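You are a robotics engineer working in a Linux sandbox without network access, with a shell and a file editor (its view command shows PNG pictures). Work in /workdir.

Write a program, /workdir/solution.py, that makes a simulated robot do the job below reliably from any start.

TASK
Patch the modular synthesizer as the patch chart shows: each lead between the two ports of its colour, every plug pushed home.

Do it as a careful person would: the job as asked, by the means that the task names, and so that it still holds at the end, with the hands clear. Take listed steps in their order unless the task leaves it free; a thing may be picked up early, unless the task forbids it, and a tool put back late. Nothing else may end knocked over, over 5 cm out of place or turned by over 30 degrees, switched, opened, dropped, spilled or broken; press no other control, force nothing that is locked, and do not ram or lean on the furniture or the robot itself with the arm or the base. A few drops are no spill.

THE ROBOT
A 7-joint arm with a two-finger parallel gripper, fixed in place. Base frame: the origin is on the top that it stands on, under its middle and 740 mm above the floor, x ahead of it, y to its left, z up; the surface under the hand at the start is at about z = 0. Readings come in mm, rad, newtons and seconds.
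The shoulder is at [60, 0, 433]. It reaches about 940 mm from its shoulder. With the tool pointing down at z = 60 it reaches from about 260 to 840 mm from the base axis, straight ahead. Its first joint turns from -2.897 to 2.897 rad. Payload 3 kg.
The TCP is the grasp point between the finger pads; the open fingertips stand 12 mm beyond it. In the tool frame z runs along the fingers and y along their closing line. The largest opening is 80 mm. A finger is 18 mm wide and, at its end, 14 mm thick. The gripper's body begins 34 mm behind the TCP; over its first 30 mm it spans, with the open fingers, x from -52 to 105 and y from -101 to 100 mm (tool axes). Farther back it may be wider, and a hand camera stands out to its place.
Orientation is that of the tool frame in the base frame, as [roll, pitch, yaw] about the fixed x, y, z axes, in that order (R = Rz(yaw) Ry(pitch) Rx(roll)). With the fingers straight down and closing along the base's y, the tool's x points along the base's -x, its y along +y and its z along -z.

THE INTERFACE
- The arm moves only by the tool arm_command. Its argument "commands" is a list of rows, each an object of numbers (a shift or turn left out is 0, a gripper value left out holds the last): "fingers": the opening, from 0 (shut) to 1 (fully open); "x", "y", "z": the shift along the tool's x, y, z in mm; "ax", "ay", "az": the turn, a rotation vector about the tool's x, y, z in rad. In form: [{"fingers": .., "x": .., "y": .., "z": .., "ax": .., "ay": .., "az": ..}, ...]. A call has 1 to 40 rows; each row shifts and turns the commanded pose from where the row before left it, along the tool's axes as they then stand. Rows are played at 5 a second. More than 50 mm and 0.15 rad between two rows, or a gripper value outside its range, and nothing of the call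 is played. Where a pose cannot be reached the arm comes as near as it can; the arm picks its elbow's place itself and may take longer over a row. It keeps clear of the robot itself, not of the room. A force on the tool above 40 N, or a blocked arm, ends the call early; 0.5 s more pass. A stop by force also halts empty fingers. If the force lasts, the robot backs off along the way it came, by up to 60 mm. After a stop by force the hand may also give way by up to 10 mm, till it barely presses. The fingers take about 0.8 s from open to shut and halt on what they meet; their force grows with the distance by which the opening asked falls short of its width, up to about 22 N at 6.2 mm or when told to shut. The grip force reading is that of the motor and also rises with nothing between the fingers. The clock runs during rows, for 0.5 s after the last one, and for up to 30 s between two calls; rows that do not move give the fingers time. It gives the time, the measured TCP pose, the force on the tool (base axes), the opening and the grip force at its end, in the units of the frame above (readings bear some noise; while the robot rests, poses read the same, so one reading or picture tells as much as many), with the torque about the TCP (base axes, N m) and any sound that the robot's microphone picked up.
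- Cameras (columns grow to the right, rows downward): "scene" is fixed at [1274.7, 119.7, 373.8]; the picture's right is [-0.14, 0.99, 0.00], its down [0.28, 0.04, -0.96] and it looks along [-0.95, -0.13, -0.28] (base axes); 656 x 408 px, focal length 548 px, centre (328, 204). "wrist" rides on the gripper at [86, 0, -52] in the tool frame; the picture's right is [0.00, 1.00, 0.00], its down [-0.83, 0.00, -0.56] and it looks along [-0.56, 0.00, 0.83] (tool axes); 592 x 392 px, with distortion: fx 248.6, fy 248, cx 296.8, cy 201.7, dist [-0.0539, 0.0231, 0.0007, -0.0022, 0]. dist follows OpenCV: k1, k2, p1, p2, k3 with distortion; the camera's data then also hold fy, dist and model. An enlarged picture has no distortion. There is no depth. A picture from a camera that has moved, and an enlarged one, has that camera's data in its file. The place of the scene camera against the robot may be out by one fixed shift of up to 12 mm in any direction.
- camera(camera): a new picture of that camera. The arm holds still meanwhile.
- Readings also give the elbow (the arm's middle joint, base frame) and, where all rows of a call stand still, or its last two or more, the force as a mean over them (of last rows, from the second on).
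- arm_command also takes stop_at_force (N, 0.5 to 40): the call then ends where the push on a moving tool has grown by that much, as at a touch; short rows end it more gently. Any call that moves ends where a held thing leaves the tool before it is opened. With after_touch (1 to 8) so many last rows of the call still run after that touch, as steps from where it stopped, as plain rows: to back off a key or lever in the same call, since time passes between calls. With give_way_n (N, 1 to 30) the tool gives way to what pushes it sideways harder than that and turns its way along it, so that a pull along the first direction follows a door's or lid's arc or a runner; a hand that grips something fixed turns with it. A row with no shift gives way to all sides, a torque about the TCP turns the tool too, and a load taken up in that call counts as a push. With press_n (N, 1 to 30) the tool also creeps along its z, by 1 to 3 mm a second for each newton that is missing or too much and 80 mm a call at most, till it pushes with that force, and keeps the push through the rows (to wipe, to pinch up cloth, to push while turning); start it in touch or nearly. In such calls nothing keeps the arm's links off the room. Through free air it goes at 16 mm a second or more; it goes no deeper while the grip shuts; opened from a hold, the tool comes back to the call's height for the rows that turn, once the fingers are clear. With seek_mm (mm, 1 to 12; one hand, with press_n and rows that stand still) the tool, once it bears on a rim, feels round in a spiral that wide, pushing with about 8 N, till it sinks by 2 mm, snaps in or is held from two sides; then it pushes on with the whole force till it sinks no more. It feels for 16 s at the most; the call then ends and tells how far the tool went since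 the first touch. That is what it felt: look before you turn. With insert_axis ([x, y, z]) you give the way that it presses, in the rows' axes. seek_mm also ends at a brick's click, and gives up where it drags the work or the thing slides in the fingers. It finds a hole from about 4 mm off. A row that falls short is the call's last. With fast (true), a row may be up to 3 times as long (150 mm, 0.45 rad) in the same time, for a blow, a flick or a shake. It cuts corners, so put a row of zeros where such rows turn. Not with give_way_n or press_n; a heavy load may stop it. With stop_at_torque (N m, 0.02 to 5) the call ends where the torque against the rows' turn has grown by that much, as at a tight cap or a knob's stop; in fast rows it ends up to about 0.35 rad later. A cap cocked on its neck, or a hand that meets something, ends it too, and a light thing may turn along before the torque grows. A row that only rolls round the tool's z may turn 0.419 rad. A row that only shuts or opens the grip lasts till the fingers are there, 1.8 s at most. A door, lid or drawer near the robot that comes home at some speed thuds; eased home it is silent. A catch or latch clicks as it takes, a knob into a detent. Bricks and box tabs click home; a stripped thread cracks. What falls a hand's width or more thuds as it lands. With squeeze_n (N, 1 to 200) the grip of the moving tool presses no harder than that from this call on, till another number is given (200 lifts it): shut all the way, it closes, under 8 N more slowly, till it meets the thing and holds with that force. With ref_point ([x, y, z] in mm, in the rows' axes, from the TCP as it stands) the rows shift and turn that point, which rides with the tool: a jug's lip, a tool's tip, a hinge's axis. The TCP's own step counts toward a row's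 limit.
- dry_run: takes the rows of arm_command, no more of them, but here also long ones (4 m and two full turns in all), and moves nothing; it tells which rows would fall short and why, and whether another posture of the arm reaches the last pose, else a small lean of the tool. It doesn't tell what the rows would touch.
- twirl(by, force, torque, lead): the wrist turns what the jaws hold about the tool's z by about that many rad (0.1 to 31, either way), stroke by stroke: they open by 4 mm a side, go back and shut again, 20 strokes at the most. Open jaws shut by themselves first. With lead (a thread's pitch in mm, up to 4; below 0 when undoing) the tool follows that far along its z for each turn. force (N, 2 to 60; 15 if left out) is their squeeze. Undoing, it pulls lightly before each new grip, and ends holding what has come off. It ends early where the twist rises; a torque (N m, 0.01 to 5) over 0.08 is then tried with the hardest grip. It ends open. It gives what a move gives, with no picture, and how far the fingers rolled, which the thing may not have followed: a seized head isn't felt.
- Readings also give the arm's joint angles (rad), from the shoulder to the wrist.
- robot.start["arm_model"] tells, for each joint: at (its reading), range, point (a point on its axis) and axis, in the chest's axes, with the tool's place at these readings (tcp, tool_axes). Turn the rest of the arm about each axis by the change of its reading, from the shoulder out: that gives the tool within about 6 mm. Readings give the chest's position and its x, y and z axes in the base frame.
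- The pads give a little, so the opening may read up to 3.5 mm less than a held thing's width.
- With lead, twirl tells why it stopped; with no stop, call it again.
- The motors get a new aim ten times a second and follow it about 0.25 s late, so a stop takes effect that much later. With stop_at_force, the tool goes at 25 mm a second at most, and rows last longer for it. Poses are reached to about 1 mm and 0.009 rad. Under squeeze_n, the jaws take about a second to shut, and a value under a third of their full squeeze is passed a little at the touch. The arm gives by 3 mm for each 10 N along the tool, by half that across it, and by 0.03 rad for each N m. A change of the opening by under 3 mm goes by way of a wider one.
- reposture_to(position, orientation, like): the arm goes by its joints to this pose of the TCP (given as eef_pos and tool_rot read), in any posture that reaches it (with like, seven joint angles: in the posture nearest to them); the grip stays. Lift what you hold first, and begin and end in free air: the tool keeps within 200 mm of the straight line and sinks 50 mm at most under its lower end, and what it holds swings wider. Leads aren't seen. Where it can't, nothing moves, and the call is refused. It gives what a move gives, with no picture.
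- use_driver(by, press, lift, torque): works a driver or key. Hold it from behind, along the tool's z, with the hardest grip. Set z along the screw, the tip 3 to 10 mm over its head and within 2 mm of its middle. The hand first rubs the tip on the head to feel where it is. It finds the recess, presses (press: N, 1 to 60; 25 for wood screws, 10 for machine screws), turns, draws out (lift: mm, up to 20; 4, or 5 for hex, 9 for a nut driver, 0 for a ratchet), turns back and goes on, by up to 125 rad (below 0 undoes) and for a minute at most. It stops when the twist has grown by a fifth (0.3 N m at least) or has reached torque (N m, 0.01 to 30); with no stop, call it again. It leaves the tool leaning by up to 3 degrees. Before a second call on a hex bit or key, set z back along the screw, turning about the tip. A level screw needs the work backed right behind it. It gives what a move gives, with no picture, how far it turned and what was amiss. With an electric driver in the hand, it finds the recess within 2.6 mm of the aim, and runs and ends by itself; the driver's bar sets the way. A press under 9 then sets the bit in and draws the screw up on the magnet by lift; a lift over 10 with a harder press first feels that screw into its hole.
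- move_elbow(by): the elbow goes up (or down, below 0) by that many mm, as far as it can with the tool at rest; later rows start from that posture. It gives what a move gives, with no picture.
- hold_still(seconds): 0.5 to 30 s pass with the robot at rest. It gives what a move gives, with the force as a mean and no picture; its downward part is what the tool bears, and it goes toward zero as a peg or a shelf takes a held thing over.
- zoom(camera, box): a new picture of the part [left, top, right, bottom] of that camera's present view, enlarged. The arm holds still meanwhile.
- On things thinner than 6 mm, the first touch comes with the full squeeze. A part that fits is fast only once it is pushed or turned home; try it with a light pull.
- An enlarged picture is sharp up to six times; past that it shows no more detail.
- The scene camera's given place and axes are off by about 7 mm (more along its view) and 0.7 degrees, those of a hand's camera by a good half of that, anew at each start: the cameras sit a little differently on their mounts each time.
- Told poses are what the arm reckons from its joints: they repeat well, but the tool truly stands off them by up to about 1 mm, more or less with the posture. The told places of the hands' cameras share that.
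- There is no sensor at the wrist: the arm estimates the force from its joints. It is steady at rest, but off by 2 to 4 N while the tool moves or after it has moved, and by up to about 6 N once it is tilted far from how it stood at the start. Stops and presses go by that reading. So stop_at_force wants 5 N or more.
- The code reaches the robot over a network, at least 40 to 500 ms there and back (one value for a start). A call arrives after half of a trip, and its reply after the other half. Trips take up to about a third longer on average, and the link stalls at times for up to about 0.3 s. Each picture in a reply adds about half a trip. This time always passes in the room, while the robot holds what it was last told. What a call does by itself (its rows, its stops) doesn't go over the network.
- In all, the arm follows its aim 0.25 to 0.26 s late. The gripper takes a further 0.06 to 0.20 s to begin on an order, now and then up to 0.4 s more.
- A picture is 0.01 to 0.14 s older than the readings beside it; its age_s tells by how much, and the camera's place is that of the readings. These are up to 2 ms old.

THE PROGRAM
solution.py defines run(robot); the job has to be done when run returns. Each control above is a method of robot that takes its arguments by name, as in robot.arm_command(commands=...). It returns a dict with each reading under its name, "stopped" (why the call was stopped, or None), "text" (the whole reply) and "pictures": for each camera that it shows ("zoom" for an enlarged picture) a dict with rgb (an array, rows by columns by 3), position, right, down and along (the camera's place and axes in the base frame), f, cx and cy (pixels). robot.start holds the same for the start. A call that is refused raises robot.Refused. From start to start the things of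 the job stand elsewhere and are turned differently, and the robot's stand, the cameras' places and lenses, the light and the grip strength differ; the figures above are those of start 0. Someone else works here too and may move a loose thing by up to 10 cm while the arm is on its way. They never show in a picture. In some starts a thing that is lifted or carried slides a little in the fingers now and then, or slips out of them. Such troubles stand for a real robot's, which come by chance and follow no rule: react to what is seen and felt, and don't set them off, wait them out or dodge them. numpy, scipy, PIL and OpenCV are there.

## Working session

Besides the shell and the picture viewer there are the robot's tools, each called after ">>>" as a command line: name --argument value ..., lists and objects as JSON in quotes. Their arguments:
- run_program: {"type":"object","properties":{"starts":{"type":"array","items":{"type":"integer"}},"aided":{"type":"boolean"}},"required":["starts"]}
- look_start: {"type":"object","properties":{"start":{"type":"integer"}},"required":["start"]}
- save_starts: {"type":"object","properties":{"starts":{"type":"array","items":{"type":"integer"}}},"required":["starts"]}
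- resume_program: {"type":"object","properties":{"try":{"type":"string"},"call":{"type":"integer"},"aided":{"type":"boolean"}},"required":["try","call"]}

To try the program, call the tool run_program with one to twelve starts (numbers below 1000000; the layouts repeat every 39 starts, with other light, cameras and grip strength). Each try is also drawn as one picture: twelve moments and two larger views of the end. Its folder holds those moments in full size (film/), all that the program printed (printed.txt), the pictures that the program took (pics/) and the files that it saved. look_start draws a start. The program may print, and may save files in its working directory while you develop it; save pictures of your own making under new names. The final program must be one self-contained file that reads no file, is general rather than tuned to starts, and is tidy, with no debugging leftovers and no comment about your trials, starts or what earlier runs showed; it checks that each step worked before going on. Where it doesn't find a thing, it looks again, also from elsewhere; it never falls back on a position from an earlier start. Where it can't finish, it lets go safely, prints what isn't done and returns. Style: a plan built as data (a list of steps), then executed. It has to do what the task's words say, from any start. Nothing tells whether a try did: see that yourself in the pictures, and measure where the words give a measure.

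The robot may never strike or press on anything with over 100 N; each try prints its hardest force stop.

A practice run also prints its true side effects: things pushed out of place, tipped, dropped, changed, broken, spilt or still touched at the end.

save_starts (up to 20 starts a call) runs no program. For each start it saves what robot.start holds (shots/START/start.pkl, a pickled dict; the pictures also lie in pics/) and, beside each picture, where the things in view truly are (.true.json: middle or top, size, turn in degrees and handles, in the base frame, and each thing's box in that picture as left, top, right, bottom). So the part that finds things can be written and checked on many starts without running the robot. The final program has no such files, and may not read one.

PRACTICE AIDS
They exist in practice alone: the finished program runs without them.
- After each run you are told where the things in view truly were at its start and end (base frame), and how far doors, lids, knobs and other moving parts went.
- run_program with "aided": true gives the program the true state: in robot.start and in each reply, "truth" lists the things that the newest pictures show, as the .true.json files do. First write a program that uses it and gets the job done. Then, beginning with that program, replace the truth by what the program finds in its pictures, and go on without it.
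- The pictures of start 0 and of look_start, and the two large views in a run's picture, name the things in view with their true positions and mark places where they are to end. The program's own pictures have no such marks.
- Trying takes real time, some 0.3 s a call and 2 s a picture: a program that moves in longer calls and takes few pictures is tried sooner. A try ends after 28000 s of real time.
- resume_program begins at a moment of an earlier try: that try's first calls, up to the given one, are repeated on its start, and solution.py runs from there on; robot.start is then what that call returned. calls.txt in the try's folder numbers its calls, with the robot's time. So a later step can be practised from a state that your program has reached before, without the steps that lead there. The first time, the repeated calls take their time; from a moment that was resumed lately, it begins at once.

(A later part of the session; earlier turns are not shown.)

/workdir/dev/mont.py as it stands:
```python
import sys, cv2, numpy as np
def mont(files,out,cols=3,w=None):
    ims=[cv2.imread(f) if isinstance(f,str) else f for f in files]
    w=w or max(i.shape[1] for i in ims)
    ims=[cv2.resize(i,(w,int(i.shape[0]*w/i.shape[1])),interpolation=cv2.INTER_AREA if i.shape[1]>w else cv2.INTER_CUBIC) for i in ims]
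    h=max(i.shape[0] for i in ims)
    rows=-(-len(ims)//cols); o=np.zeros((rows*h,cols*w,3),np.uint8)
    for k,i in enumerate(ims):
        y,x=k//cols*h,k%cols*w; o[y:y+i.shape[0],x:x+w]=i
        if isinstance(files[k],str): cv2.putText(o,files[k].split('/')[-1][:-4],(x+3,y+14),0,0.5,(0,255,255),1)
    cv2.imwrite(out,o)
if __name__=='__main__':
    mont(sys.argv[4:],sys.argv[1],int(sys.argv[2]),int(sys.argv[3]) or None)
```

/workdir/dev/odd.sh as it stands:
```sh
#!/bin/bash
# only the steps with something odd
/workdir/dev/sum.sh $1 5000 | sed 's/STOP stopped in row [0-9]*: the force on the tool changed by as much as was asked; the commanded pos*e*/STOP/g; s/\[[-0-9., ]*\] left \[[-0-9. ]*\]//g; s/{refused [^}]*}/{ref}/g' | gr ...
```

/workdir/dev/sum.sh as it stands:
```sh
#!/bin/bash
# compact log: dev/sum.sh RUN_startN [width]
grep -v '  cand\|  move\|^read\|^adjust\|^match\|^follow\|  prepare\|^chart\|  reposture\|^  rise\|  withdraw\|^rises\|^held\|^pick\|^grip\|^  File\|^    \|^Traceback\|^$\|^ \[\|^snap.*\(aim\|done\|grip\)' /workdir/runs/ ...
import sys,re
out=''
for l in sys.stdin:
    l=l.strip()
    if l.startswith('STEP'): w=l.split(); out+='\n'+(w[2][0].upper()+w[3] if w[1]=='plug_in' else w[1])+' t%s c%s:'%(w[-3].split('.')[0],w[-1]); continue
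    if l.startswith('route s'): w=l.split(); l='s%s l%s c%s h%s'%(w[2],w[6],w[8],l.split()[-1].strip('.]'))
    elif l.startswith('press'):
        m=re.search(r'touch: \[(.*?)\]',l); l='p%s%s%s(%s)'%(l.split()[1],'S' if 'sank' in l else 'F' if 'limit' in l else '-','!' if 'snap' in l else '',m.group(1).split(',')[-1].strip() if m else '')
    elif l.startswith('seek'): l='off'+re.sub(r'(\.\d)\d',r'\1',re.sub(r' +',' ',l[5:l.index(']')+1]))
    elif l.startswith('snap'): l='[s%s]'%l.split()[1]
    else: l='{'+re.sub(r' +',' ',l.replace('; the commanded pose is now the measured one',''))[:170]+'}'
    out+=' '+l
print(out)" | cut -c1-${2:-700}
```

View /tmp/m.png

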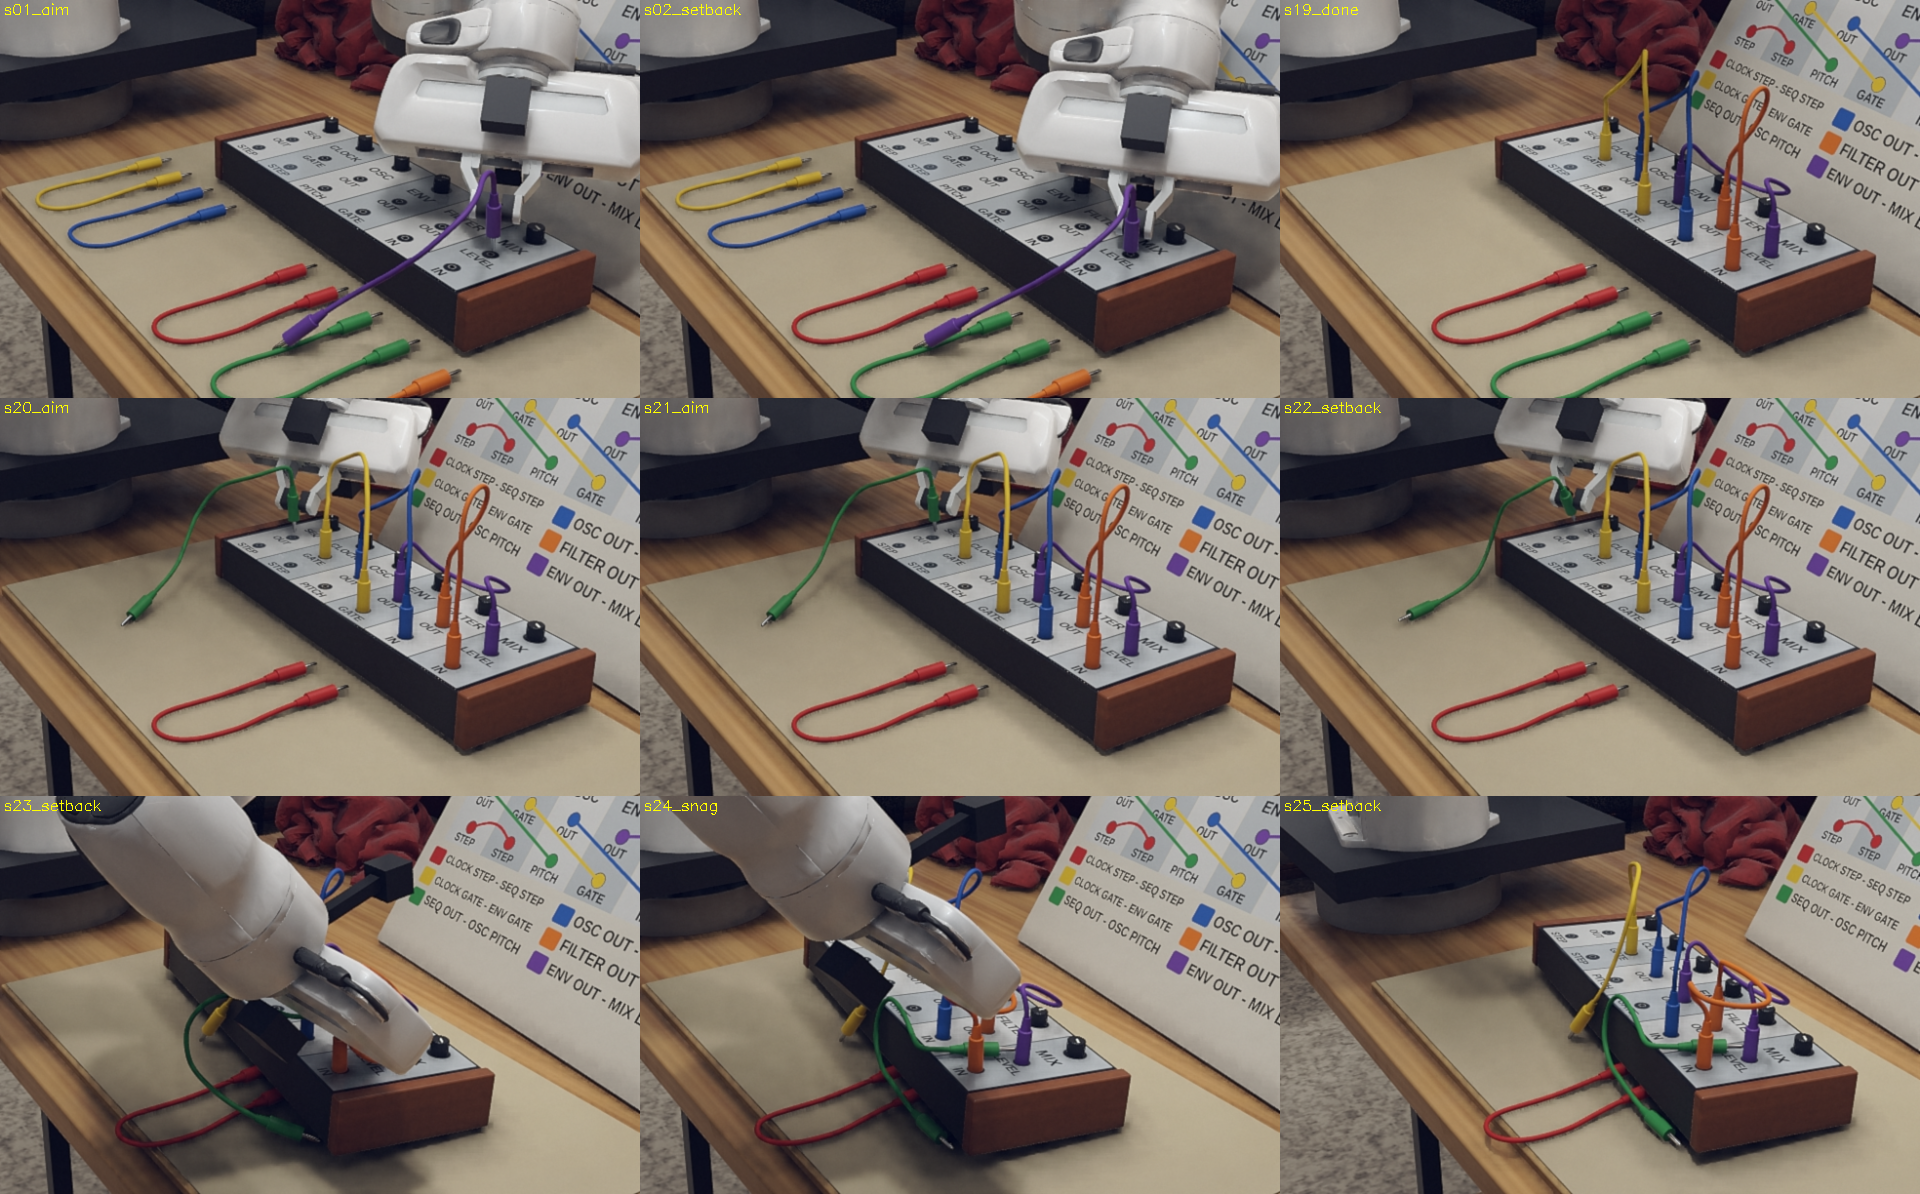

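```bash
cd /workdir; cat dev/pics.py; cat dev/t31.py; sed -n '296,330p' runs/032_start136/calls.txt | cut -c1-150; ls runs/032_start136/pics | grep zoom | tr '\n' ' '
```

```text
"""pics.py run lo hi [kind] -> prints the picture files taken between those calls"""
import glob,os,sys
run,lo,hi=sys.argv[1],int(sys.argv[2]),int(sys.argv[3]); kind=sys.argv[4] if len(sys.argv)>4 else ''
calls=[l.split() for l in open('/workdir/runs/%s/calls.txt'%run) if l[0].isdigit()]
cams=[int(c[0]) for c in calls if c[3] in('camera','zoom')]
files=[f for f in sorted(glob.glob('/workdir/runs/%s/pics/*.png'%run),key=lambda f:int(os.path.basename(f).split('_')[0])) if '000_' not in f]
print(*[f for c,f in zip(cams[-len(files):],files) if lo<=c<=hi and kind in f])
import glob,re,numpy as np,collections
V=lambda s:np.array([float(x) for x in re.split('[ ,]+',re.search(r'\[ *(.*?) *\]',s).group(1))])
rows=[]
for f in sorted(glob.glob('/workdir/runs/0[23][0-9]_start*/log.txt')):
    if int(f.split('/')[3][:3])<25: continue
    for s in open(f).read().split('STEP ')[1:]:
        L=s.split('\n'); r=[l for l in L if l.startswith('route s')]; h=[l for l in L if l.startswith('held')]
        if not r or not h: continue
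        i=[k for k,l in enumerate(L) if l.startswith('press')]
        if not i: continue
        j=next((k for k in range(i[0],len(L)) if L[k].startswith(('seek','TROUBLE'))),None)
        if j is None: continue
        tr=[V(l[l.index('touch: '):]) if 'touch: ' in l else np.zeros(3) for l in L[i[0]:j] if l.startswith('press')]
        w=r[0].split(); off=V(L[j]) if L[j].startswith('seek') else None; hw=h[0].split(']')[1].split()
        rows.append(dict(run=f.split('/')[3],step=' '.join(L[0].split()[1:3]),slant=int(w[2]),skew=int(w[4]),lean=int(w[6]),shift=V(h[0]),ang=float(hw[0]),score=float(hw[1]),tr=tr,off=off,snap=off is not None and 'True' in L[j],trouble='TROUBLE' in s,n=len([l for l in L if l.startswith('seek')]),bias=V(L[j][L[j].index('bias'):]) if off is not None else None))
if __name__=='__main__':
    print(len(rows),'troubles',sum(r['trouble'] for r in rows))
    for r in rows:
        first=r['off'][2]-sum(t[2] for t in r['tr']) if r['off'] is not None else 99; r['first']=first
    print(np.histogram([r['first'] for r in rows],[-20,4,8,10,12,14,16,20,100]))
    for r in rows:
        if r['trouble'] or r['n']>1: print(r['run'][:3],r['run'][9:],r['step'],'s%d k%d l%d'%(r['slant'],r['skew'],r['lean']),r['shift'].round(1),'%.0f° %.2f'%(r['ang'],r['score']),'first %.0f'%r['first'],*[t.round(0) for t in r['tr']],'n',r['n'],'T' if r['trouble'] else '')
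296 700.3 s zoom
297 704.1 s reposture_to
298 705.8 s arm_command
299 706.0 s camera
300 707.3 s arm_command
301 707.4 s camera
302 708.9 s arm_command
303 709.0 s camera
304 710.3 s arm_command
305 710.5 s camera
306 711.9 s arm_command
307 712.0 s camera
308 713.5 s arm_command
309 741.0 s reposture_to
310 742.8 s arm_command
311 743.0 s camera
312 744.3 s arm_command
313 746.2 s arm_command
314 747.4 s arm_command
315 750.5 s arm_command
316 753.5 s reposture_to
317 756.5 s reposture_to
318 760.0 s reposture_to
319 763.0 s arm_command
320 766.9 s arm_command
321 774.5 s arm_command
322 774.7 s zoom
323 776.5 s arm_command
324 777.4 s arm_command
325 777.5 s zoom
326 784.8 s arm_command
327 802.0 s arm_command
328 802.9 s arm_command
329 803.0 s zoom
330 804.2 s arm_command
055_zoom.json 055_zoom.png 058_zoom.json 058_zoom.png 063_zoom.json 063_zoom.png 065_zoom.json 065_zoom.png 099_zoom.json 099_zoom.png 103_zoom.json 103_zoom.png 108_zoom.json 108_zoom.png 118_zoom.json 118_zoom.png 140_zoom.json 140_zoom.png 143_zoom.json 143_zoom.png 150_zoom.json 150_zoom.png 171_zoom.json 171_zoom.png 174_zoom.json 174_zoom.png 183_zoom.json 183_zoom.png 202_zoom.json 202_zoom.png 205_zoom.json 205_zoom.png 212_zoom.json 212_zoom.png 233_zoom.json 233_zoom.png 236_zoom.json 236_zoom.png 242_zoom.json 242_zoom.png 265_zoom.json 265_zoom.png 268_zoom.json 268_zoom.png 275_zoom.json 275_zoom.png 295_zoom.json 295_zoom.png 298_zoom.json 298_zoom.png 305_zoom.json 305_zoom.png 327_zoom.json 327_zoom.png 330_zoom.json 330_zoom.png 337_zoom.json 337_zoom.png 364_zoom.json 364_zoom.png 367_zoom.json 367_zoom.png 372_zoom.json 372_zoom.png 374_zoom.json 374_zoom.png 377_zoom.json 377_zoom.png 380_zoom.json 380_zoom.png 383_zoom.json 383_zoom.png 384_zoom.json 384_zoom.png 410_zoom.json 410_zoom.png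 413_zoom.json 413_zoom.png 430_zoom.json 430_zoom.png 440_zoom.json 440_zoom.png 461_zoom.json 461_zoom.png 484_zoom.json 484_zoom.png 515_zoom.json 515_zoom.png 535_zoom.json 535_zoom.png 556_zoom.json 556_zoom.png 578_zoom.json 578_zoom.png 601_zoom.json 601_zoom.png 
```

```bash
cd /workdir; python3 dev/t31.py; p=runs/032_start136/pics; python3 dev/mont.py /tmp/m.png 3 600 $p/055_zoom.png $p/099_zoom.png $p/103_zoom.png $p/364_zoom.png $p/372_zoom.png $p/374_zoom.png $p/380_zoom.png $p/383_zoom.png $p/327_zoom.png
```

```text
413 troubles 13
(array([  2, 259,  20,  37,  56,  34,   3,   2]), array([-20,   4,   8,  10,  12,  14,  16,  20, 100]))
025 16 yellow 1B s43 k0 l40 [-1.1 -0.2 -0.1] -0° 0.59 first 15 [-2.  3. -8.] [ 0.  0. -2.] n 4 T
025 21 red 0F s40 k0 l70 [-2.4 -1.4  0.7] -2° 0.51 first 14 [ 3. -4. -3.] n 2 T
028 19 red 1F s40 k-12 l-180 [ 0.9 -1.6  1.1] 0° 0.57 first 14 [ 0.  3. -8.] [ 0.  0. -1.] n 2 T
031 127 red 1F s40 k0 l0 [ 0.3 -0.4  0.5] 0° 0.56 first 17 [11. -4. -6.] [ -1.  -2. -10.] n 3 T
031 40 green 0B s43 k0 l0 [ 0.   0.  -0.3] 0° 0.65 first 13 [-2.  4. -4.] n 3 T
031 40 red 0F s40 k0 l0 [-0.1 -0.2 -0.3] 0° 0.44 first 9 [ 1. -1. -9.] n 2 
031 82 yellow 3F s-72 k0 l-180 [ 0.2 -0.4 -1.3] 3° 0.43 first 99 [-1. -0. -4.] n 0 T
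031 82 red 1F s40 k-21 l0 [ 0.5  0.2 -1.2] 3° 0.28 first 16 [ 4. -6. -7.] [  2.  -5. -14.] n 4 T
031 88 yellow 1B s40 k0 l20 [-0.4  0.4  0.9] 2° 0.57 first 0 [ 6. -6. -8.] [ 1. -4. -3.] n 4 T
032 121 orange 5F s48 k12 l170 [ 2.2 -1.4 -1.3] -5° 0.47 first 11 [-3.  1. -7.] [  0.   4. -11.] n 1 T
032 136 purple 5B s43 k0 l40 [ 1.4 -0.6  1.5] 0° 0.39 first 99 [-1.  2. -7.] [-2.  3. -4.] n 0 T
032 136 green 0B s48 k0 l30 [-1.  -1.1  0.3] -5° 0.42 first 13 [ 2. -3. -8.] [ 0. -0. -2.] n 2 T
032 18 purple 3B s54 k0 l150 [ 3.8 -1.2  0.5] -2° 0.54 first 12 [-0. -2. -7.] [ 0.  0. -1.] n 3 
032 204 orange 4B s36 k-12 l110 [ 0.  -2.1 -0.4] -2° 0.41 first 10 [-1.  1. -8.] n 2 
032 205 orange 5F s54 k12 l-160 [-0.8 -0.3 -0.9] 3° 0.53 first 14 [-2. -4. -4.] n 1 T
032 205 green 2F s48 k-21 l170 [-1.5  0.4 -1.5] -1° 0.37 first 7 [-0.  0. -9.] n 2 T
```

View /tmp/m.png

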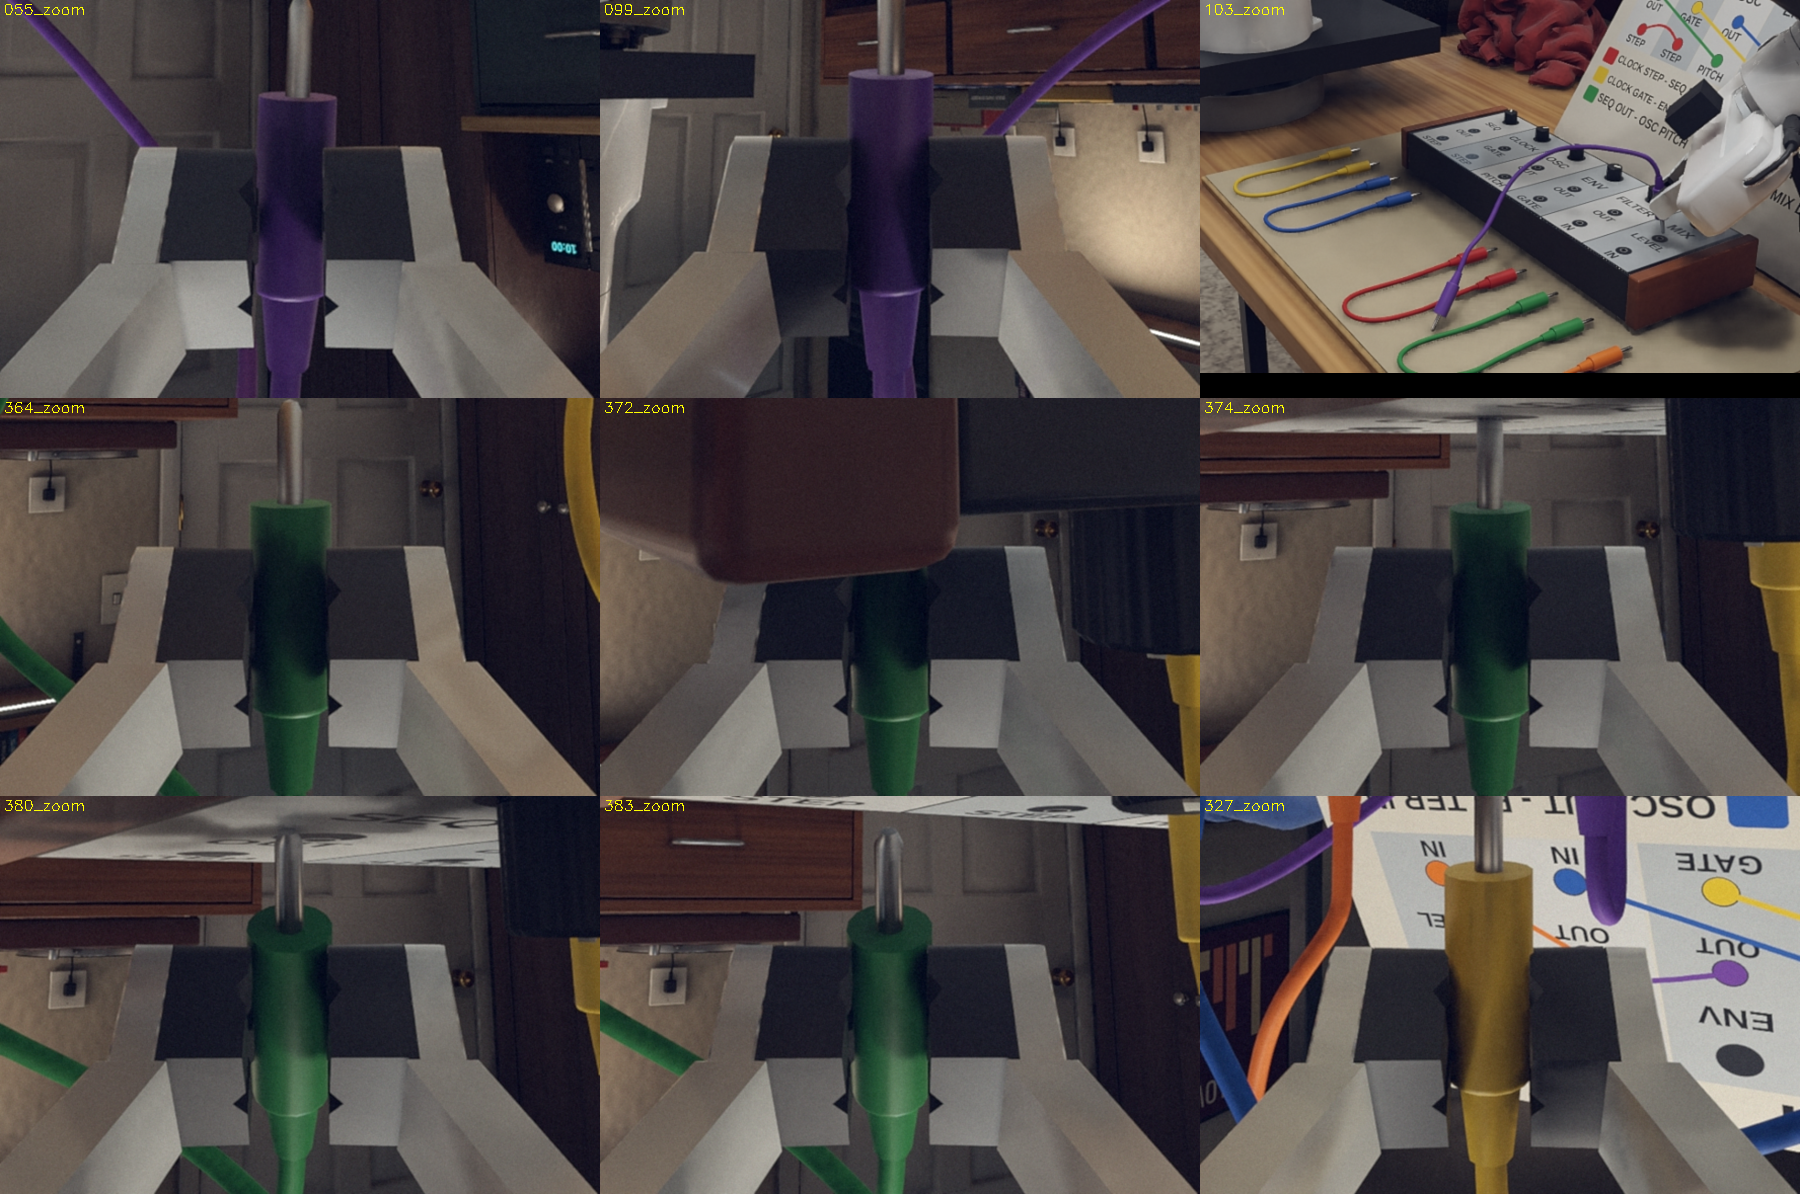

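```bash
cd /workdir; for s in 204 205 166 167 17 18 22 23; do echo == $s; dev/odd.sh 032_start$s 600; done; dev/sum.sh 032_start204 200 | grep '^G\|^R'
```

```text
== 204
O4B t176 c79: s36 l110 c17.2 h28 p11-(-7.7) off[-0.2 0.6 2.6] {stands [-0.87 0.5 4.02] [-0.05 -0.02 -1. ]} p11S!(-5.8) off[-0.4 0.7 1.4]
G0B t630 c254: s36 l110 c17.4 h28 {TROUBLE a pose is out of reach} [s18] {SETBACK a pose is out of reach} [s19] {HEARD ['heard: thud, thud']}
R1F t883 c346: s43 l120 c15.5 h28 p11S(-5.2) p18-(-2.4) off[ 0.7 -0.4 3.3] {stands [ 0.59 -0.51 3.38] [-0.02 0.03 -1. ]} p22S!(-2.5)
R0F t1001 c383: {shift green [-118.14 -35.85 14. ] [-91.2 34.28 69.06] swing 0.0} {pinch 3.0} {SETBACK the green lead lay over the jack} [s26]
inspect t1114 c430: {real time 2300.902}
== 205
O5F t231 c114: s54 l-160 c3.1 h28 p11-(-4.5) off[-2.6 -3.9 9.7] {stands [ 1.51 -15.6 12.42] [ 0.17 -0.46 -0.87]} {TROUBLE the orange plug has slid too far in the fingers} [s8] {SETBACK the orange plug has slid too far in the fingers} [s9]
G2F t727 c324: s48 l170 c5.9 h28 p11-(-9.3) off[ 0.2 0.7 -2.0] {stands [ -1.92 -10.65 8.48] [-0.15 -0.73 -0.67]} p11S(-5.1) p18S(-7.0) off[-0.3 5.2 -0.4 ] {stands [-2.71 -8.28 6.68] [-0.14 -0.83 -0.54]} {TROUBLE the green plug has slid too far in the fingers} [s24] {SETBACK the green plug has slid too far in the fingers} [s25]
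inspect t1039 c453: {real time 2207.954}
== 166
O4B t174 c85: s43 l40 c6.9 h28 p11S(-7.1) p18-(-2.1) off[ 0.7 -0.6 2.7] {stands [-0.72 1.02 1.73] [-0.15 0.14 -0.98]} p22-(-2.2) {SETBACK the orange plug went in without a snap} [s6] {STOP  [3.5, -5.0, 4.4]} [s7] {STOP  [-0.8, -3.7, -2.1]} [s8]
O4B t300 c126: {push_home slant 36 lean 135 3.108 0.0} {STOP  [-0.3, -1.8, 0.4]} p22S!(-1.9)
B4F t480 c203: {MOVED [-0.37 1.78 0. ] 0.1} s54 l150 c2.6 h28 p11S(-8.8) p18S!(-4.6) off[ 0.3 -1.7 -0.9]
G0B t714 c290: s43 l30 c6.5 h28 {STOP  [3.6, -2.7, -0.1]} {CAUGHT} p11S!(-5.8) off[ 0.1 -0.9 -0.5]
inspect t1049 c413: {real time 2124.915}
== 167
B2B t279 c139: s43 l-10 c5.1 h28 {ref} {ref} p11S!(-5.5) off[-1.0 -0.7 0.8]
B4F t355 c175: s48 l160 c3.7 h28 p11S(-8.2) p18-(-1.6) off[-1.8 -2.9 4.3] {stands [-0.79 0.01 5.36] [ 0.07 0.17 -0.98]} p22S!(-4.0)
Y1B t449 c212: s48 l20 c5.5 h28 {ref} {ref} {ref} {TROUBLE the way to the jack is out of reach} [s13] {SETBACK the way to the jack is out of reach} [s14]
G2F t744 c334: s40 l-180 c4.9 h28 {STOP  [1.2, -0.6, 1.9]} {STOP  [0.9, -0.4, 1.3]} {SETBACK something lay in the hand's way to the green plug} [s21]
R1F t884 c382: s43 l120 c15.3 h10 p11S(-5.7) p18-(-0.2) off[1.2 0.6 4.1] {stands [0.83 0.44 3.93] [-0.01 0.02 -1. ]} p22S!(-4.0)
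inspect t1083 c447: {real time 2269.328}
== 17
P3B t111 c55: {route none 13 13} {shift purple [170.8 -67.65 -28.96] [113.58 -69.72 9.47] swing -0.1} {STOP  [2.2, -0.8, 0.2]} {pinch 0.0} {SETBACK no purple plug lay where it could be taken} [s3]
P3B t152 c73: {route none 78 74} {shift purple [171.37 -67.6 -26.98] [113.64 -69.5 9.54] swing -0.0} {STOP  [1.2, -0.7, 1.7]} {pinch 0.0} {SETBACK no purple plug lay where it could be taken} [s4]
P3B t191 c89: {route none 94 90} {shift purple [168.25 -70.67 -30.43] [113.96 -68.31 9.89] swing 0.1} {STOP  [1.8, -0.4, -1.6]} {pinch 9.4} {HEARD ['heard: thud']} {STOP stopped in row 14: the held thing left the tool; the commanded pose is now the measured on  [2.5, -0.6, -1.1]} {SETBACK no purple plug lay where it could be taken} [s5]
P3B t238 c106: {route none 0 0} {shift purple [169.03 -30.31 19.51] [125.26 -26.41 22.42] swing -1.9} {pinch 2.4} {SETBACK no purple plug lay where it could be taken} [s6]
P3B t283 c125: {route none 0 0} {shift purple [188.6 -41.22 45.34] [118.47 -51.59 14.89] swing -0.6} {pinch 2.8} {SETBACK no purple plug lay where it could be taken} [s7] {STOP  [1.6, -2.2, -0.4]} [s8]
O4B t387 c172: s40 l40 c8.5 h28 p11S(-5.7) p18-(-2.1) off[-0.1 0.3 2.8] {stands [-0.09 0.23 3.01] [-0.01 0.04 -1. ]} p22S!(-2.6)
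inspect t1087 c459: {real time 2140.78}
== 18
P3B t98 c55: s54 l150 c4.6 h28 p11S(-6.7) p18-(-1.1) off[0.4 2.9 4.0] {stands [-5.97 -8.36 20.79] [ 0.38 0.67 -0.63]} p11S(-7.1) p18-(-1.1) off[0.4 2.9 3.6] {stands [-5.61 -7.5 21.14] [ 0.39 0.69 -0.6 ]} p11S(-5.4) p18S!(-4.3) off[-0.8 0.7 -1.2]
O5F t316 c131: s-84 l-170 c12.5 h28 {STOP  [-2.3, -0.4, 2.5]} p11S!(-6.1) off[-0.3 0.6 1.3]
inspect t918 c385: {real time 1949.117}
== 22
O5F t261 c112: s-84 l-180 c10.3 h28 {STOP  [0.4, 1.3, 3.2]} {STOP  [0.3, -0.4, 1.5]} {SETBACK something lay in the hand's way to the orange plug} [s7]
inspect t943 c384: {real time 1771.341}
== 23
O4B t161 c87: s40 l40 c6.8 h28 {STOP  [-1.0, 4.2, 0.0]} {CAUGHT} {STOP  [0.2, 3.3, -1.6]} {CAUGHT} p11S(-8.1) p18S!(-5.0) off[-0.1 0.6 -1.0]
O5F t242 c120: {route none 0 0} {shift orange [173.16 39.4 52.44] [ 71.06 -51.7 14.86] swing -2.6} {pinch 0.0} {SETBACK no orange plug lay where it could be taken} [s7]
O5F t277 c140: {route none 0 0} {shift orange [154.77 -36.09 33.22] [ 59.79 -121.39 -5.98] swing 1.0} {pinch 0.0} {SETBACK no orange plug lay where it could be taken} [s8]
O5F t317 c164: s-72 l170 c10.7 h28 {STOP stopped in row 3: the held thing left the tool  [-2.2, 1.7, 1.7]} {TROUBLE a move was stopped (stopped in row 3: the held thing left the tool)} [s9] {SETBACK a move was stopped (stopped in row 3: the held thing left the tool)} [s10] {STOP  [-2.8, 2.5, 2.1]} [s11] {STOP  [-0.8, 1.0, 1.6]}
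O5F t353 c188: {MOVED [0.38 1.32 0. ] 0.459} s-54 l150 c18.7 h28 {SETBACK the orange plug isn't where it was seen} [s12]
O5F t380 c203: {route none 0 0} {shift orange [153.6 -14.95 38.16] [ 65.41 -86.64 4.41] swing 0.6} {pinch 3.0} {STOP  [4.4, -0.5, -1.0]} {SETBACK no orange plug lay where it could be taken} [s13] {STOP  [2.4, -0.3, -1.2]} [s14]
B4F t534 c277: {shift purple [ 90.14 -25.05 14. ] [94.02 46.21 64.77] swing 0.0} {pinch 3.0} {STOP  [-1.9, 1.9, 1.7]} {SETBACK the purple lead lay over the jack} [s19]
inspect t1032 c497: {real time 2082.616}
G0B t630 c254: s36 l110 c17.4 h28 {TROUBLE a pose is out of reach} [s18] {SETBACK a pose is out of reach} [s19] {HEARD ['heard: thud, thud']}
G0B t719 c286: s54 l150 c27.5 h28 p11S!(-14.0) off[-0.9 -1. 0.3]
G2F t817 c320: s-72 l-170 c5.6 h28 p11S!(-11.8) off[ 0.2 -1.0 -0.2]
R1F t883 c346: s43 l120 c15.5 h28 p11S(-5.2) p18-(-2.4) off[ 0.7 -0.4 3.3] {stands [ 0.59 -0.51 3.38] [-0.02 0.03 -1. ]} p22S!(-2.5)
R0F t1001 c383: {shift green [-118.14 -35.85 14. ] [-91.2 34.28 69.06] swing 0.0} {pinch 3.0} {SETBACK the green lead lay over the jack} [s26]
R0F t1048 c402: s54 l-170 c1.4 h28 p11S!(-12.6) off[-0.2 -0.8 0.7]
```

```bash
cd /workdir; python3 dev/mont.py /tmp/m.png 4 480 runs/032_start17/s0[1-9]*.png runs/032_start23/s0[5-9]*.png runs/032_start23/s1[0-5]*.png; grep -B3 -A2 CAUGHT runs/032_start{23,165,166}/log.txt | cut -c1-230
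```

```text
runs/032_start23/log.txt-  move [222. 411. 350.] 7 miss 0.8 F 3 [ 1.37 -0.21 -0.18  2.52 -0.04  0.81 -1.81] dq 0.02
runs/032_start23/log.txt-  move [222. 411. 164.] 11 miss 0.8 F 2 [ 1.29  0.42 -0.29  2.31  0.9   1.02 -2.74] dq 0.03
runs/032_start23/log.txt-STOP stopped in row 11: the force on the tool changed by as much as was asked; the commanded po [309.7 270.2 115.8] left [-0.   -0.65 -0.35] [-1.0, 4.2, 0.0]
runs/032_start23/log.txt:CAUGHT
runs/032_start23/log.txt-STOP stopped in row 6: the force on the tool changed by as much as was asked; the commanded pos [309.2 271.1 140.5] left [ 0.5  -1.55 -0.05] [0.2, 3.3, -1.6]
runs/032_start23/log.txt:CAUGHT
runs/032_start23/log.txt-  move [310. 270. 165.] 6 miss 0.6 F 4 [ 1.08  0.35 -0.42  2.44  0.69  1.07 -2.94] dq 0.03
runs/032_start23/log.txt-held [1.94 0.   0.28] 0.716 0.515
--
runs/032_start165/log.txt-  reposture [-2.14  0.88  1.77  2.39 -0.5   1.75 -2.47] [ 0.    0.01 -0.   -0.   -0.01  0.    0.01] None [ 0.29 -0.54 -0.4 ]
runs/032_start165/log.txt-  move [ 340. -142.  165.] 12 miss 1.7 F 4 [-1.67  0.97  1.28  2.49 -1.14  1.6  -2.84] dq 0.01
runs/032_start165/log.txt-STOP stopped in row 10: the force on the tool changed by as much as was asked; the commanded po [373.3 -12.1 121.7] left [10.38 38.64 -5.93] [0.0, -2.7, -2.6]
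runs/032_start165/log.txt:CAUGHT
runs/032_start165/log.txt-STOP stopped in row 7: the force on the tool changed by as much as was asked; the commanded pos [371.8 -20.5 151.7] left [ 11.88  47.04 -10.93] [0.0, -2.0, -3.4]
runs/032_start165/log.txt:CAUGHT
runs/032_start165/log.txt-  move [384.  27. 166.] 11 miss 1.1 F 2 [-1.12  1.03  1.3   2.47 -1.19  1.65 -2.86] dq 0.01
runs/032_start165/log.txt-held [ 2.15 -0.38  0.12] 0.859 0.483
--
runs/032_start166/log.txt-  reposture [-1.64  0.23  1.66  2.3  -0.22  1.64 -3.06] [ 0.02  0.09 -0.01 -0.   -0.05  0.02  0.07] None [ 0.46 -0.33  0.1 ]
runs/032_start166/log.txt-  move [404. -21. 164.] 12 miss 0.9 F 2 [-0.93  0.63  1.03  2.44 -1.    1.38 -3.1 ] dq 0.02
runs/032_start166/log.txt-STOP stopped in row 7: the force on the tool changed by as much as was asked; the commanded pos [386.   40.4 145.7] left [-29.41 101.15 -30.98] [3.6, -2.7, -0.1]
runs/032_start166/log.txt:CAUGHT
runs/032_start166/log.txt-  move [357. 142. 140.] 14 miss 1.0 F 3 [-0.5   0.67  1.11  2.68 -1.55  1.33 -3.28] dq 0.01
runs/032_start166/log.txt-held [ 0.62 -0.13  0.2 ] 0.286 0.544
```

View /tmp/m.png

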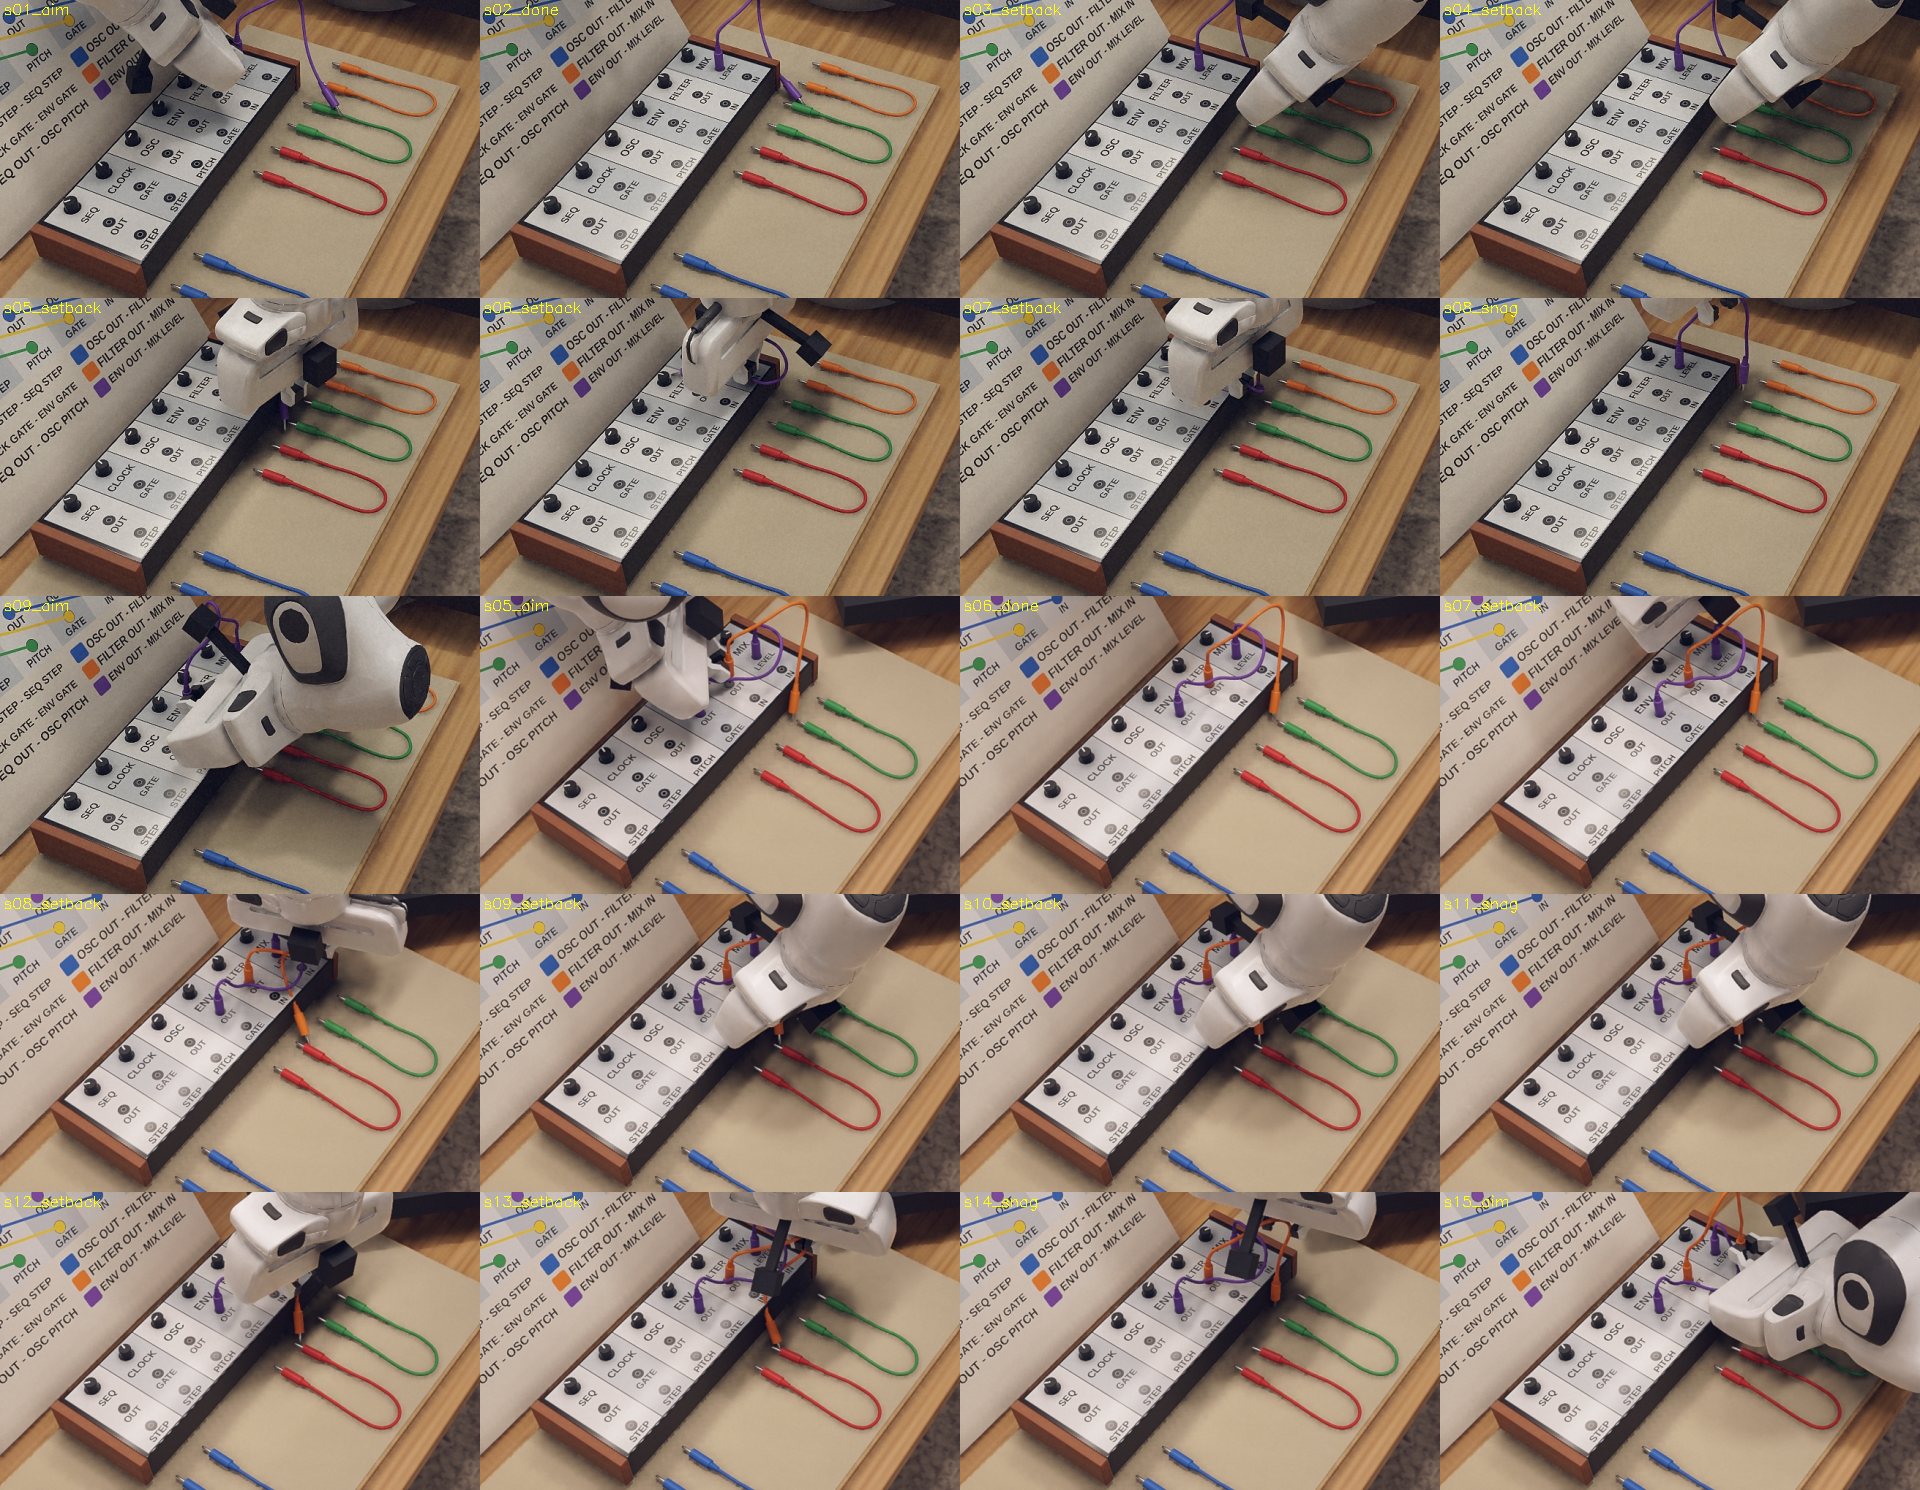

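```bash
cd /workdir; cat dev/replay.py dev/t22.py dev/ed.py; cat dev/mock.py | head -60
```

```text
exec(open('/workdir/dev/offline.py').read())
_h=open('/workdir/dev/hooks.py').read(); exec(_h[_h.index('def _plain'):_h.index('def checkpoint')])
class Dummy:
    class Refused(Exception): pass
def load(run,call):
    r=Dummy(); r.start=pickle.load(open('/workdir/runs/%s/start.pkl'%run,'rb')); sv=pickle.load(open('/workdir/runs/%s/state%04d.pkl'%(run,call),'rb'))
    job=Job(r); vars(job).update(_rich(sv['job'])); job.arm.correction=sv['correction']; job.arm.state=sv['state']; return job
def views_of(job,run,nums): return [View(pic(glob.glob('/workdir/runs/%s/pics/%03d_*.png'%(run,n))[0]),job.arm.correction) for n in nums]
def states(run): return sorted(int(f[-8:-4]) for f in glob.glob('/workdir/runs/%s/state*.pkl'%run))
exec(open('/workdir/dev/looks.py').read().split('def setup')[0])
def trace(*a): pass
def test(run,call,colour):
    job=load(run,call); arm=job.arm; L=arm.linkage; job.shifts=Counter(); job.pushes=Counter()
    g=[g for g in groups(run) if g[0]==call][0]; job.take_stock([View(pic(f),arm.correction) for f in g[3]])
    spot=job.loose_end(colour); print(run,call,'spot',job.panel.local(spot),{c:len(p) for c,p in job.cables.items()}); n=[0]; t=time.time()
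    def prep(first,rest,room):
        path=first+rest; P0=L.postures(first[-1]); P=L.follow(P0,first[::-1])[-1] if len(P0) else P0; c=L.strain(L.follow(P,path),room) if len(P0) else np.array([np.inf]); n[0]+=1
        print('  ',*[job.panel.local(p.at).round() for p in (first[2],first[-2],first[-1])],'z',(first[2].axes[:,2]@job.panel.axes).round(1),(first[-1].axes[:,2]@job.panel.axes).round(1),'swing %.1f'%swing_between(first[2],first[-1]),np.sort(c)[:1],'crowd %.1f'%room.crowding_along(first),'t %.1f'%(time.time()-t))
        if np.isfinite(c).any(): raise Setback
        return False
    arm.prepare=prep
    with contextlib.suppress(Setback): job.shift_cable(colour,spot)
for a in sys.argv[1:]: r,c,k=a.split(':'); test(r,int(c),k)
def edit(p,*pairs):
    s=open(p).read()
    for a,b in pairs:
        if isinstance(a,tuple):
            i=s.index(a[0]); j=s.index(a[1],i) if a[1] else len(s); s=s[:i]+b+s[j:]
        else:
            assert s.count(a)==1,(a,s.count(a)); s=s.replace(a,b)
    open(p,'w').write(s)
"""offline mock: kinematics + planning only. usage: mock.py starts..."""
exec(open('/workdir/dev/offline.py').read())
VERB=os.environ.get('V')
def trace(*a):
    if a[0]=='  refused': return
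    if a[0] in ('route','SETBACK','     try') or VERB: print('   ',*[round(float(x),2) if isinstance(x,(float,np.floating)) else x for x in a])
def snapshot(*a): pass
def checkpoint(*a): pass
PATCH=dict(red=((0,0),(1,0)),orange=((4,1),(5,0)),yellow=((1,1),(3,0)),green=((0,1),(2,0)),blue=((2,1),(4,0)),purple=((3,1),(5,1)))
U=dict(yellow=-220,blue=-132,purple=-44,red=44,green=132,orange=220)
class Fake:
    class Refused(Exception): pass
    def __init__(s,st): s.start=st; s.L=Linkage(st); s.q=np.array([st['joint angles']]); s.t=0; s.n=0; s.w=80; s.worst=9
    def state(s):
        at,ax,_,_=s.L.forward(s.q); return dict(eef_pos=at[0],tool_rot=Rotation.from_matrix(ax[0]).as_euler('xyz'),stopped=None,text='',clock=s.t,gripper_width=9.6,ft_force=[0,0,0],**{'joint angles':s.q[0]})
    def arm_command(s,commands,**o):
        at,ax,_,_=s.L.forward(s.q); p=Pose(at[0],ax[0])
        if 'press_n' in o: p=p.shifted(-UP*16.5); s.t+=4
        for r in commands:
            p=p@Pose(np.array([r.get(k,0) for k in 'xyz']),turn([r.get(k,0) for k in ('ax','ay','az')]))
            for _ in range(2): s.q=s.L.towards(s.q,p)[0]
            s.worst=min(s.worst,s.L.margins(s.q)[0]); s.t+=.2; s.check()
        s.t+=.8; st=s.state(); st['text']='heard: snap' if 'press_n' in o else ''; return st
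    def check(s):
        _,_,p,d=s.L.forward(s.q); B=s.L.BALLS; balls=B[:,:4]@p[:,[2,3,5,6]]+B[:,4:6]@d[:,[3,5]]; s.shelf=min(getattr(s,'shelf',999),(box_distance(s.panel.local(balls[0]),SHELF_LOW,SHELF_HIGH)-B[:,6]).min())
    def reposture_to(s,position,orientation,like):
        pl=s.L.forward(np.linspace(s.q[0],like,31))[0]; stray=np.linalg.norm(pl-np.linspace(pl[0],pl[-1],31),axis=1).max()
        if stray>110: print(' refused %.0f'%stray,end=''); raise s.Refused()
        s.q=np.array([like]); s.n+=1; s.t+=5; return s.state()
def bez(P,n=45):
    t=np.linspace(0,1,n)[:,None]; return (1-t)**3*P[0]+3*t*(1-t)**2*P[1]+3*t*t*(1-t)*P[2]+t**3*P[3]
def mock(start,rng):
    st=pickle.load(open('/workdir/shots/%d/start.pkl'%start,'rb')); o,F=layout(start); panel=Pose(o,F); r=Fake(st); r.panel=panel; job=Job(r)
    job.arm.look=lambda:None
    r.check(); print('shelf at start %.0f'%r.shelf); job.arm.move(job.arm.pose.at_height(350)); job.bench=job.panel=panel
    n0=len(job.look_from([job.arm.looking(panel.place([0,-40,330]),azimuth(o)+np.pi)]))
    n1=len(job.look_at_panel(((90, -70, 300), 0.25, 0.65), ((0, -20, 330), 0, 0.75), ((-90, -70, 300), -0.25, 0.65)))
    n2=len(job.look_at_panel(((-130, -110, 270), -0.3, 0.15), ((0, -160, 290), 0, 0.15), ((130, -110, 270), 0.3, 0.15), ((0, -60, 290), 0, 0)))
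    print('survey views',n0,n1,n2,'shelf %.0f'%r.shelf); r.shelf=999
    n=F@unit([rng.uniform(-.09,.03),-.86,.5]); job.chart=Pose(panel.place([rng.uniform(45,80),rng.uniform(242,251),160]),axes_from(n,np.cross(UP,n)))
    job.patch={c:tuple(Port(*p) for p in v) for c,v in PATCH.items()}
    job.whereabouts={c:panel.place([u,-140,-42]) for c,u in U.items()}
    loose={}; shapes={}
    def note_cables(views):
        for c,u in U.items():
            a=job.anchors(c)
            if (c,len(a)) not in shapes:
                if not a:
                    loose[c]=[Plug(panel.place([u+d,-74,-40.5]),F[:,1]) for d in (-22,22)]
                    shapes[c,0]=panel.place(bez(np.array([[u-22,-76,-42],[u-28,-275,-44],[u+28,-275,-44],[u+22,-76,-42]]),60))
                elif len(a)==1:
                    tr=turn(UP*rng.uniform(-.25,.25))@unit((job.whereabouts[c]-a[0])*[1,1,0]); at=a[0]+tr*rng.uniform(125,175); inc=np.radians(rng.uniform(22,42))
                    l=panel.local(at); at[2]=(57 if abs(l[0])<179 and -41<l[1]<83 else 11)+1.5; ax=turn(UP*rng.uniform(-.5,.5))@tr*np.cos(inc)-UP*np.sin(inc)
                    loose[c]=[Plug(at-ax*14,ax)]; shapes[c,1]=bez(np.array([at-ax*14,at-ax*130,a[0]+UP*190+np.cross(UP,tr)*rng.uniform(-70,70),a[0]]))
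                else:
                    f=F[:,1]*rng.uniform(-50,70); shapes[c,2]=bez(np.array([a[0],a[0]+UP*150+f,a[1]+UP*150+f,a[1]]))
            job.cables[c]=shapes[c,len(a)]
        if len(views)<3: print('views',len(views))
        return {c:[c] for c in U}
    job.take_stock=note_cables; job.measure=lambda c,h,l,p:h
```

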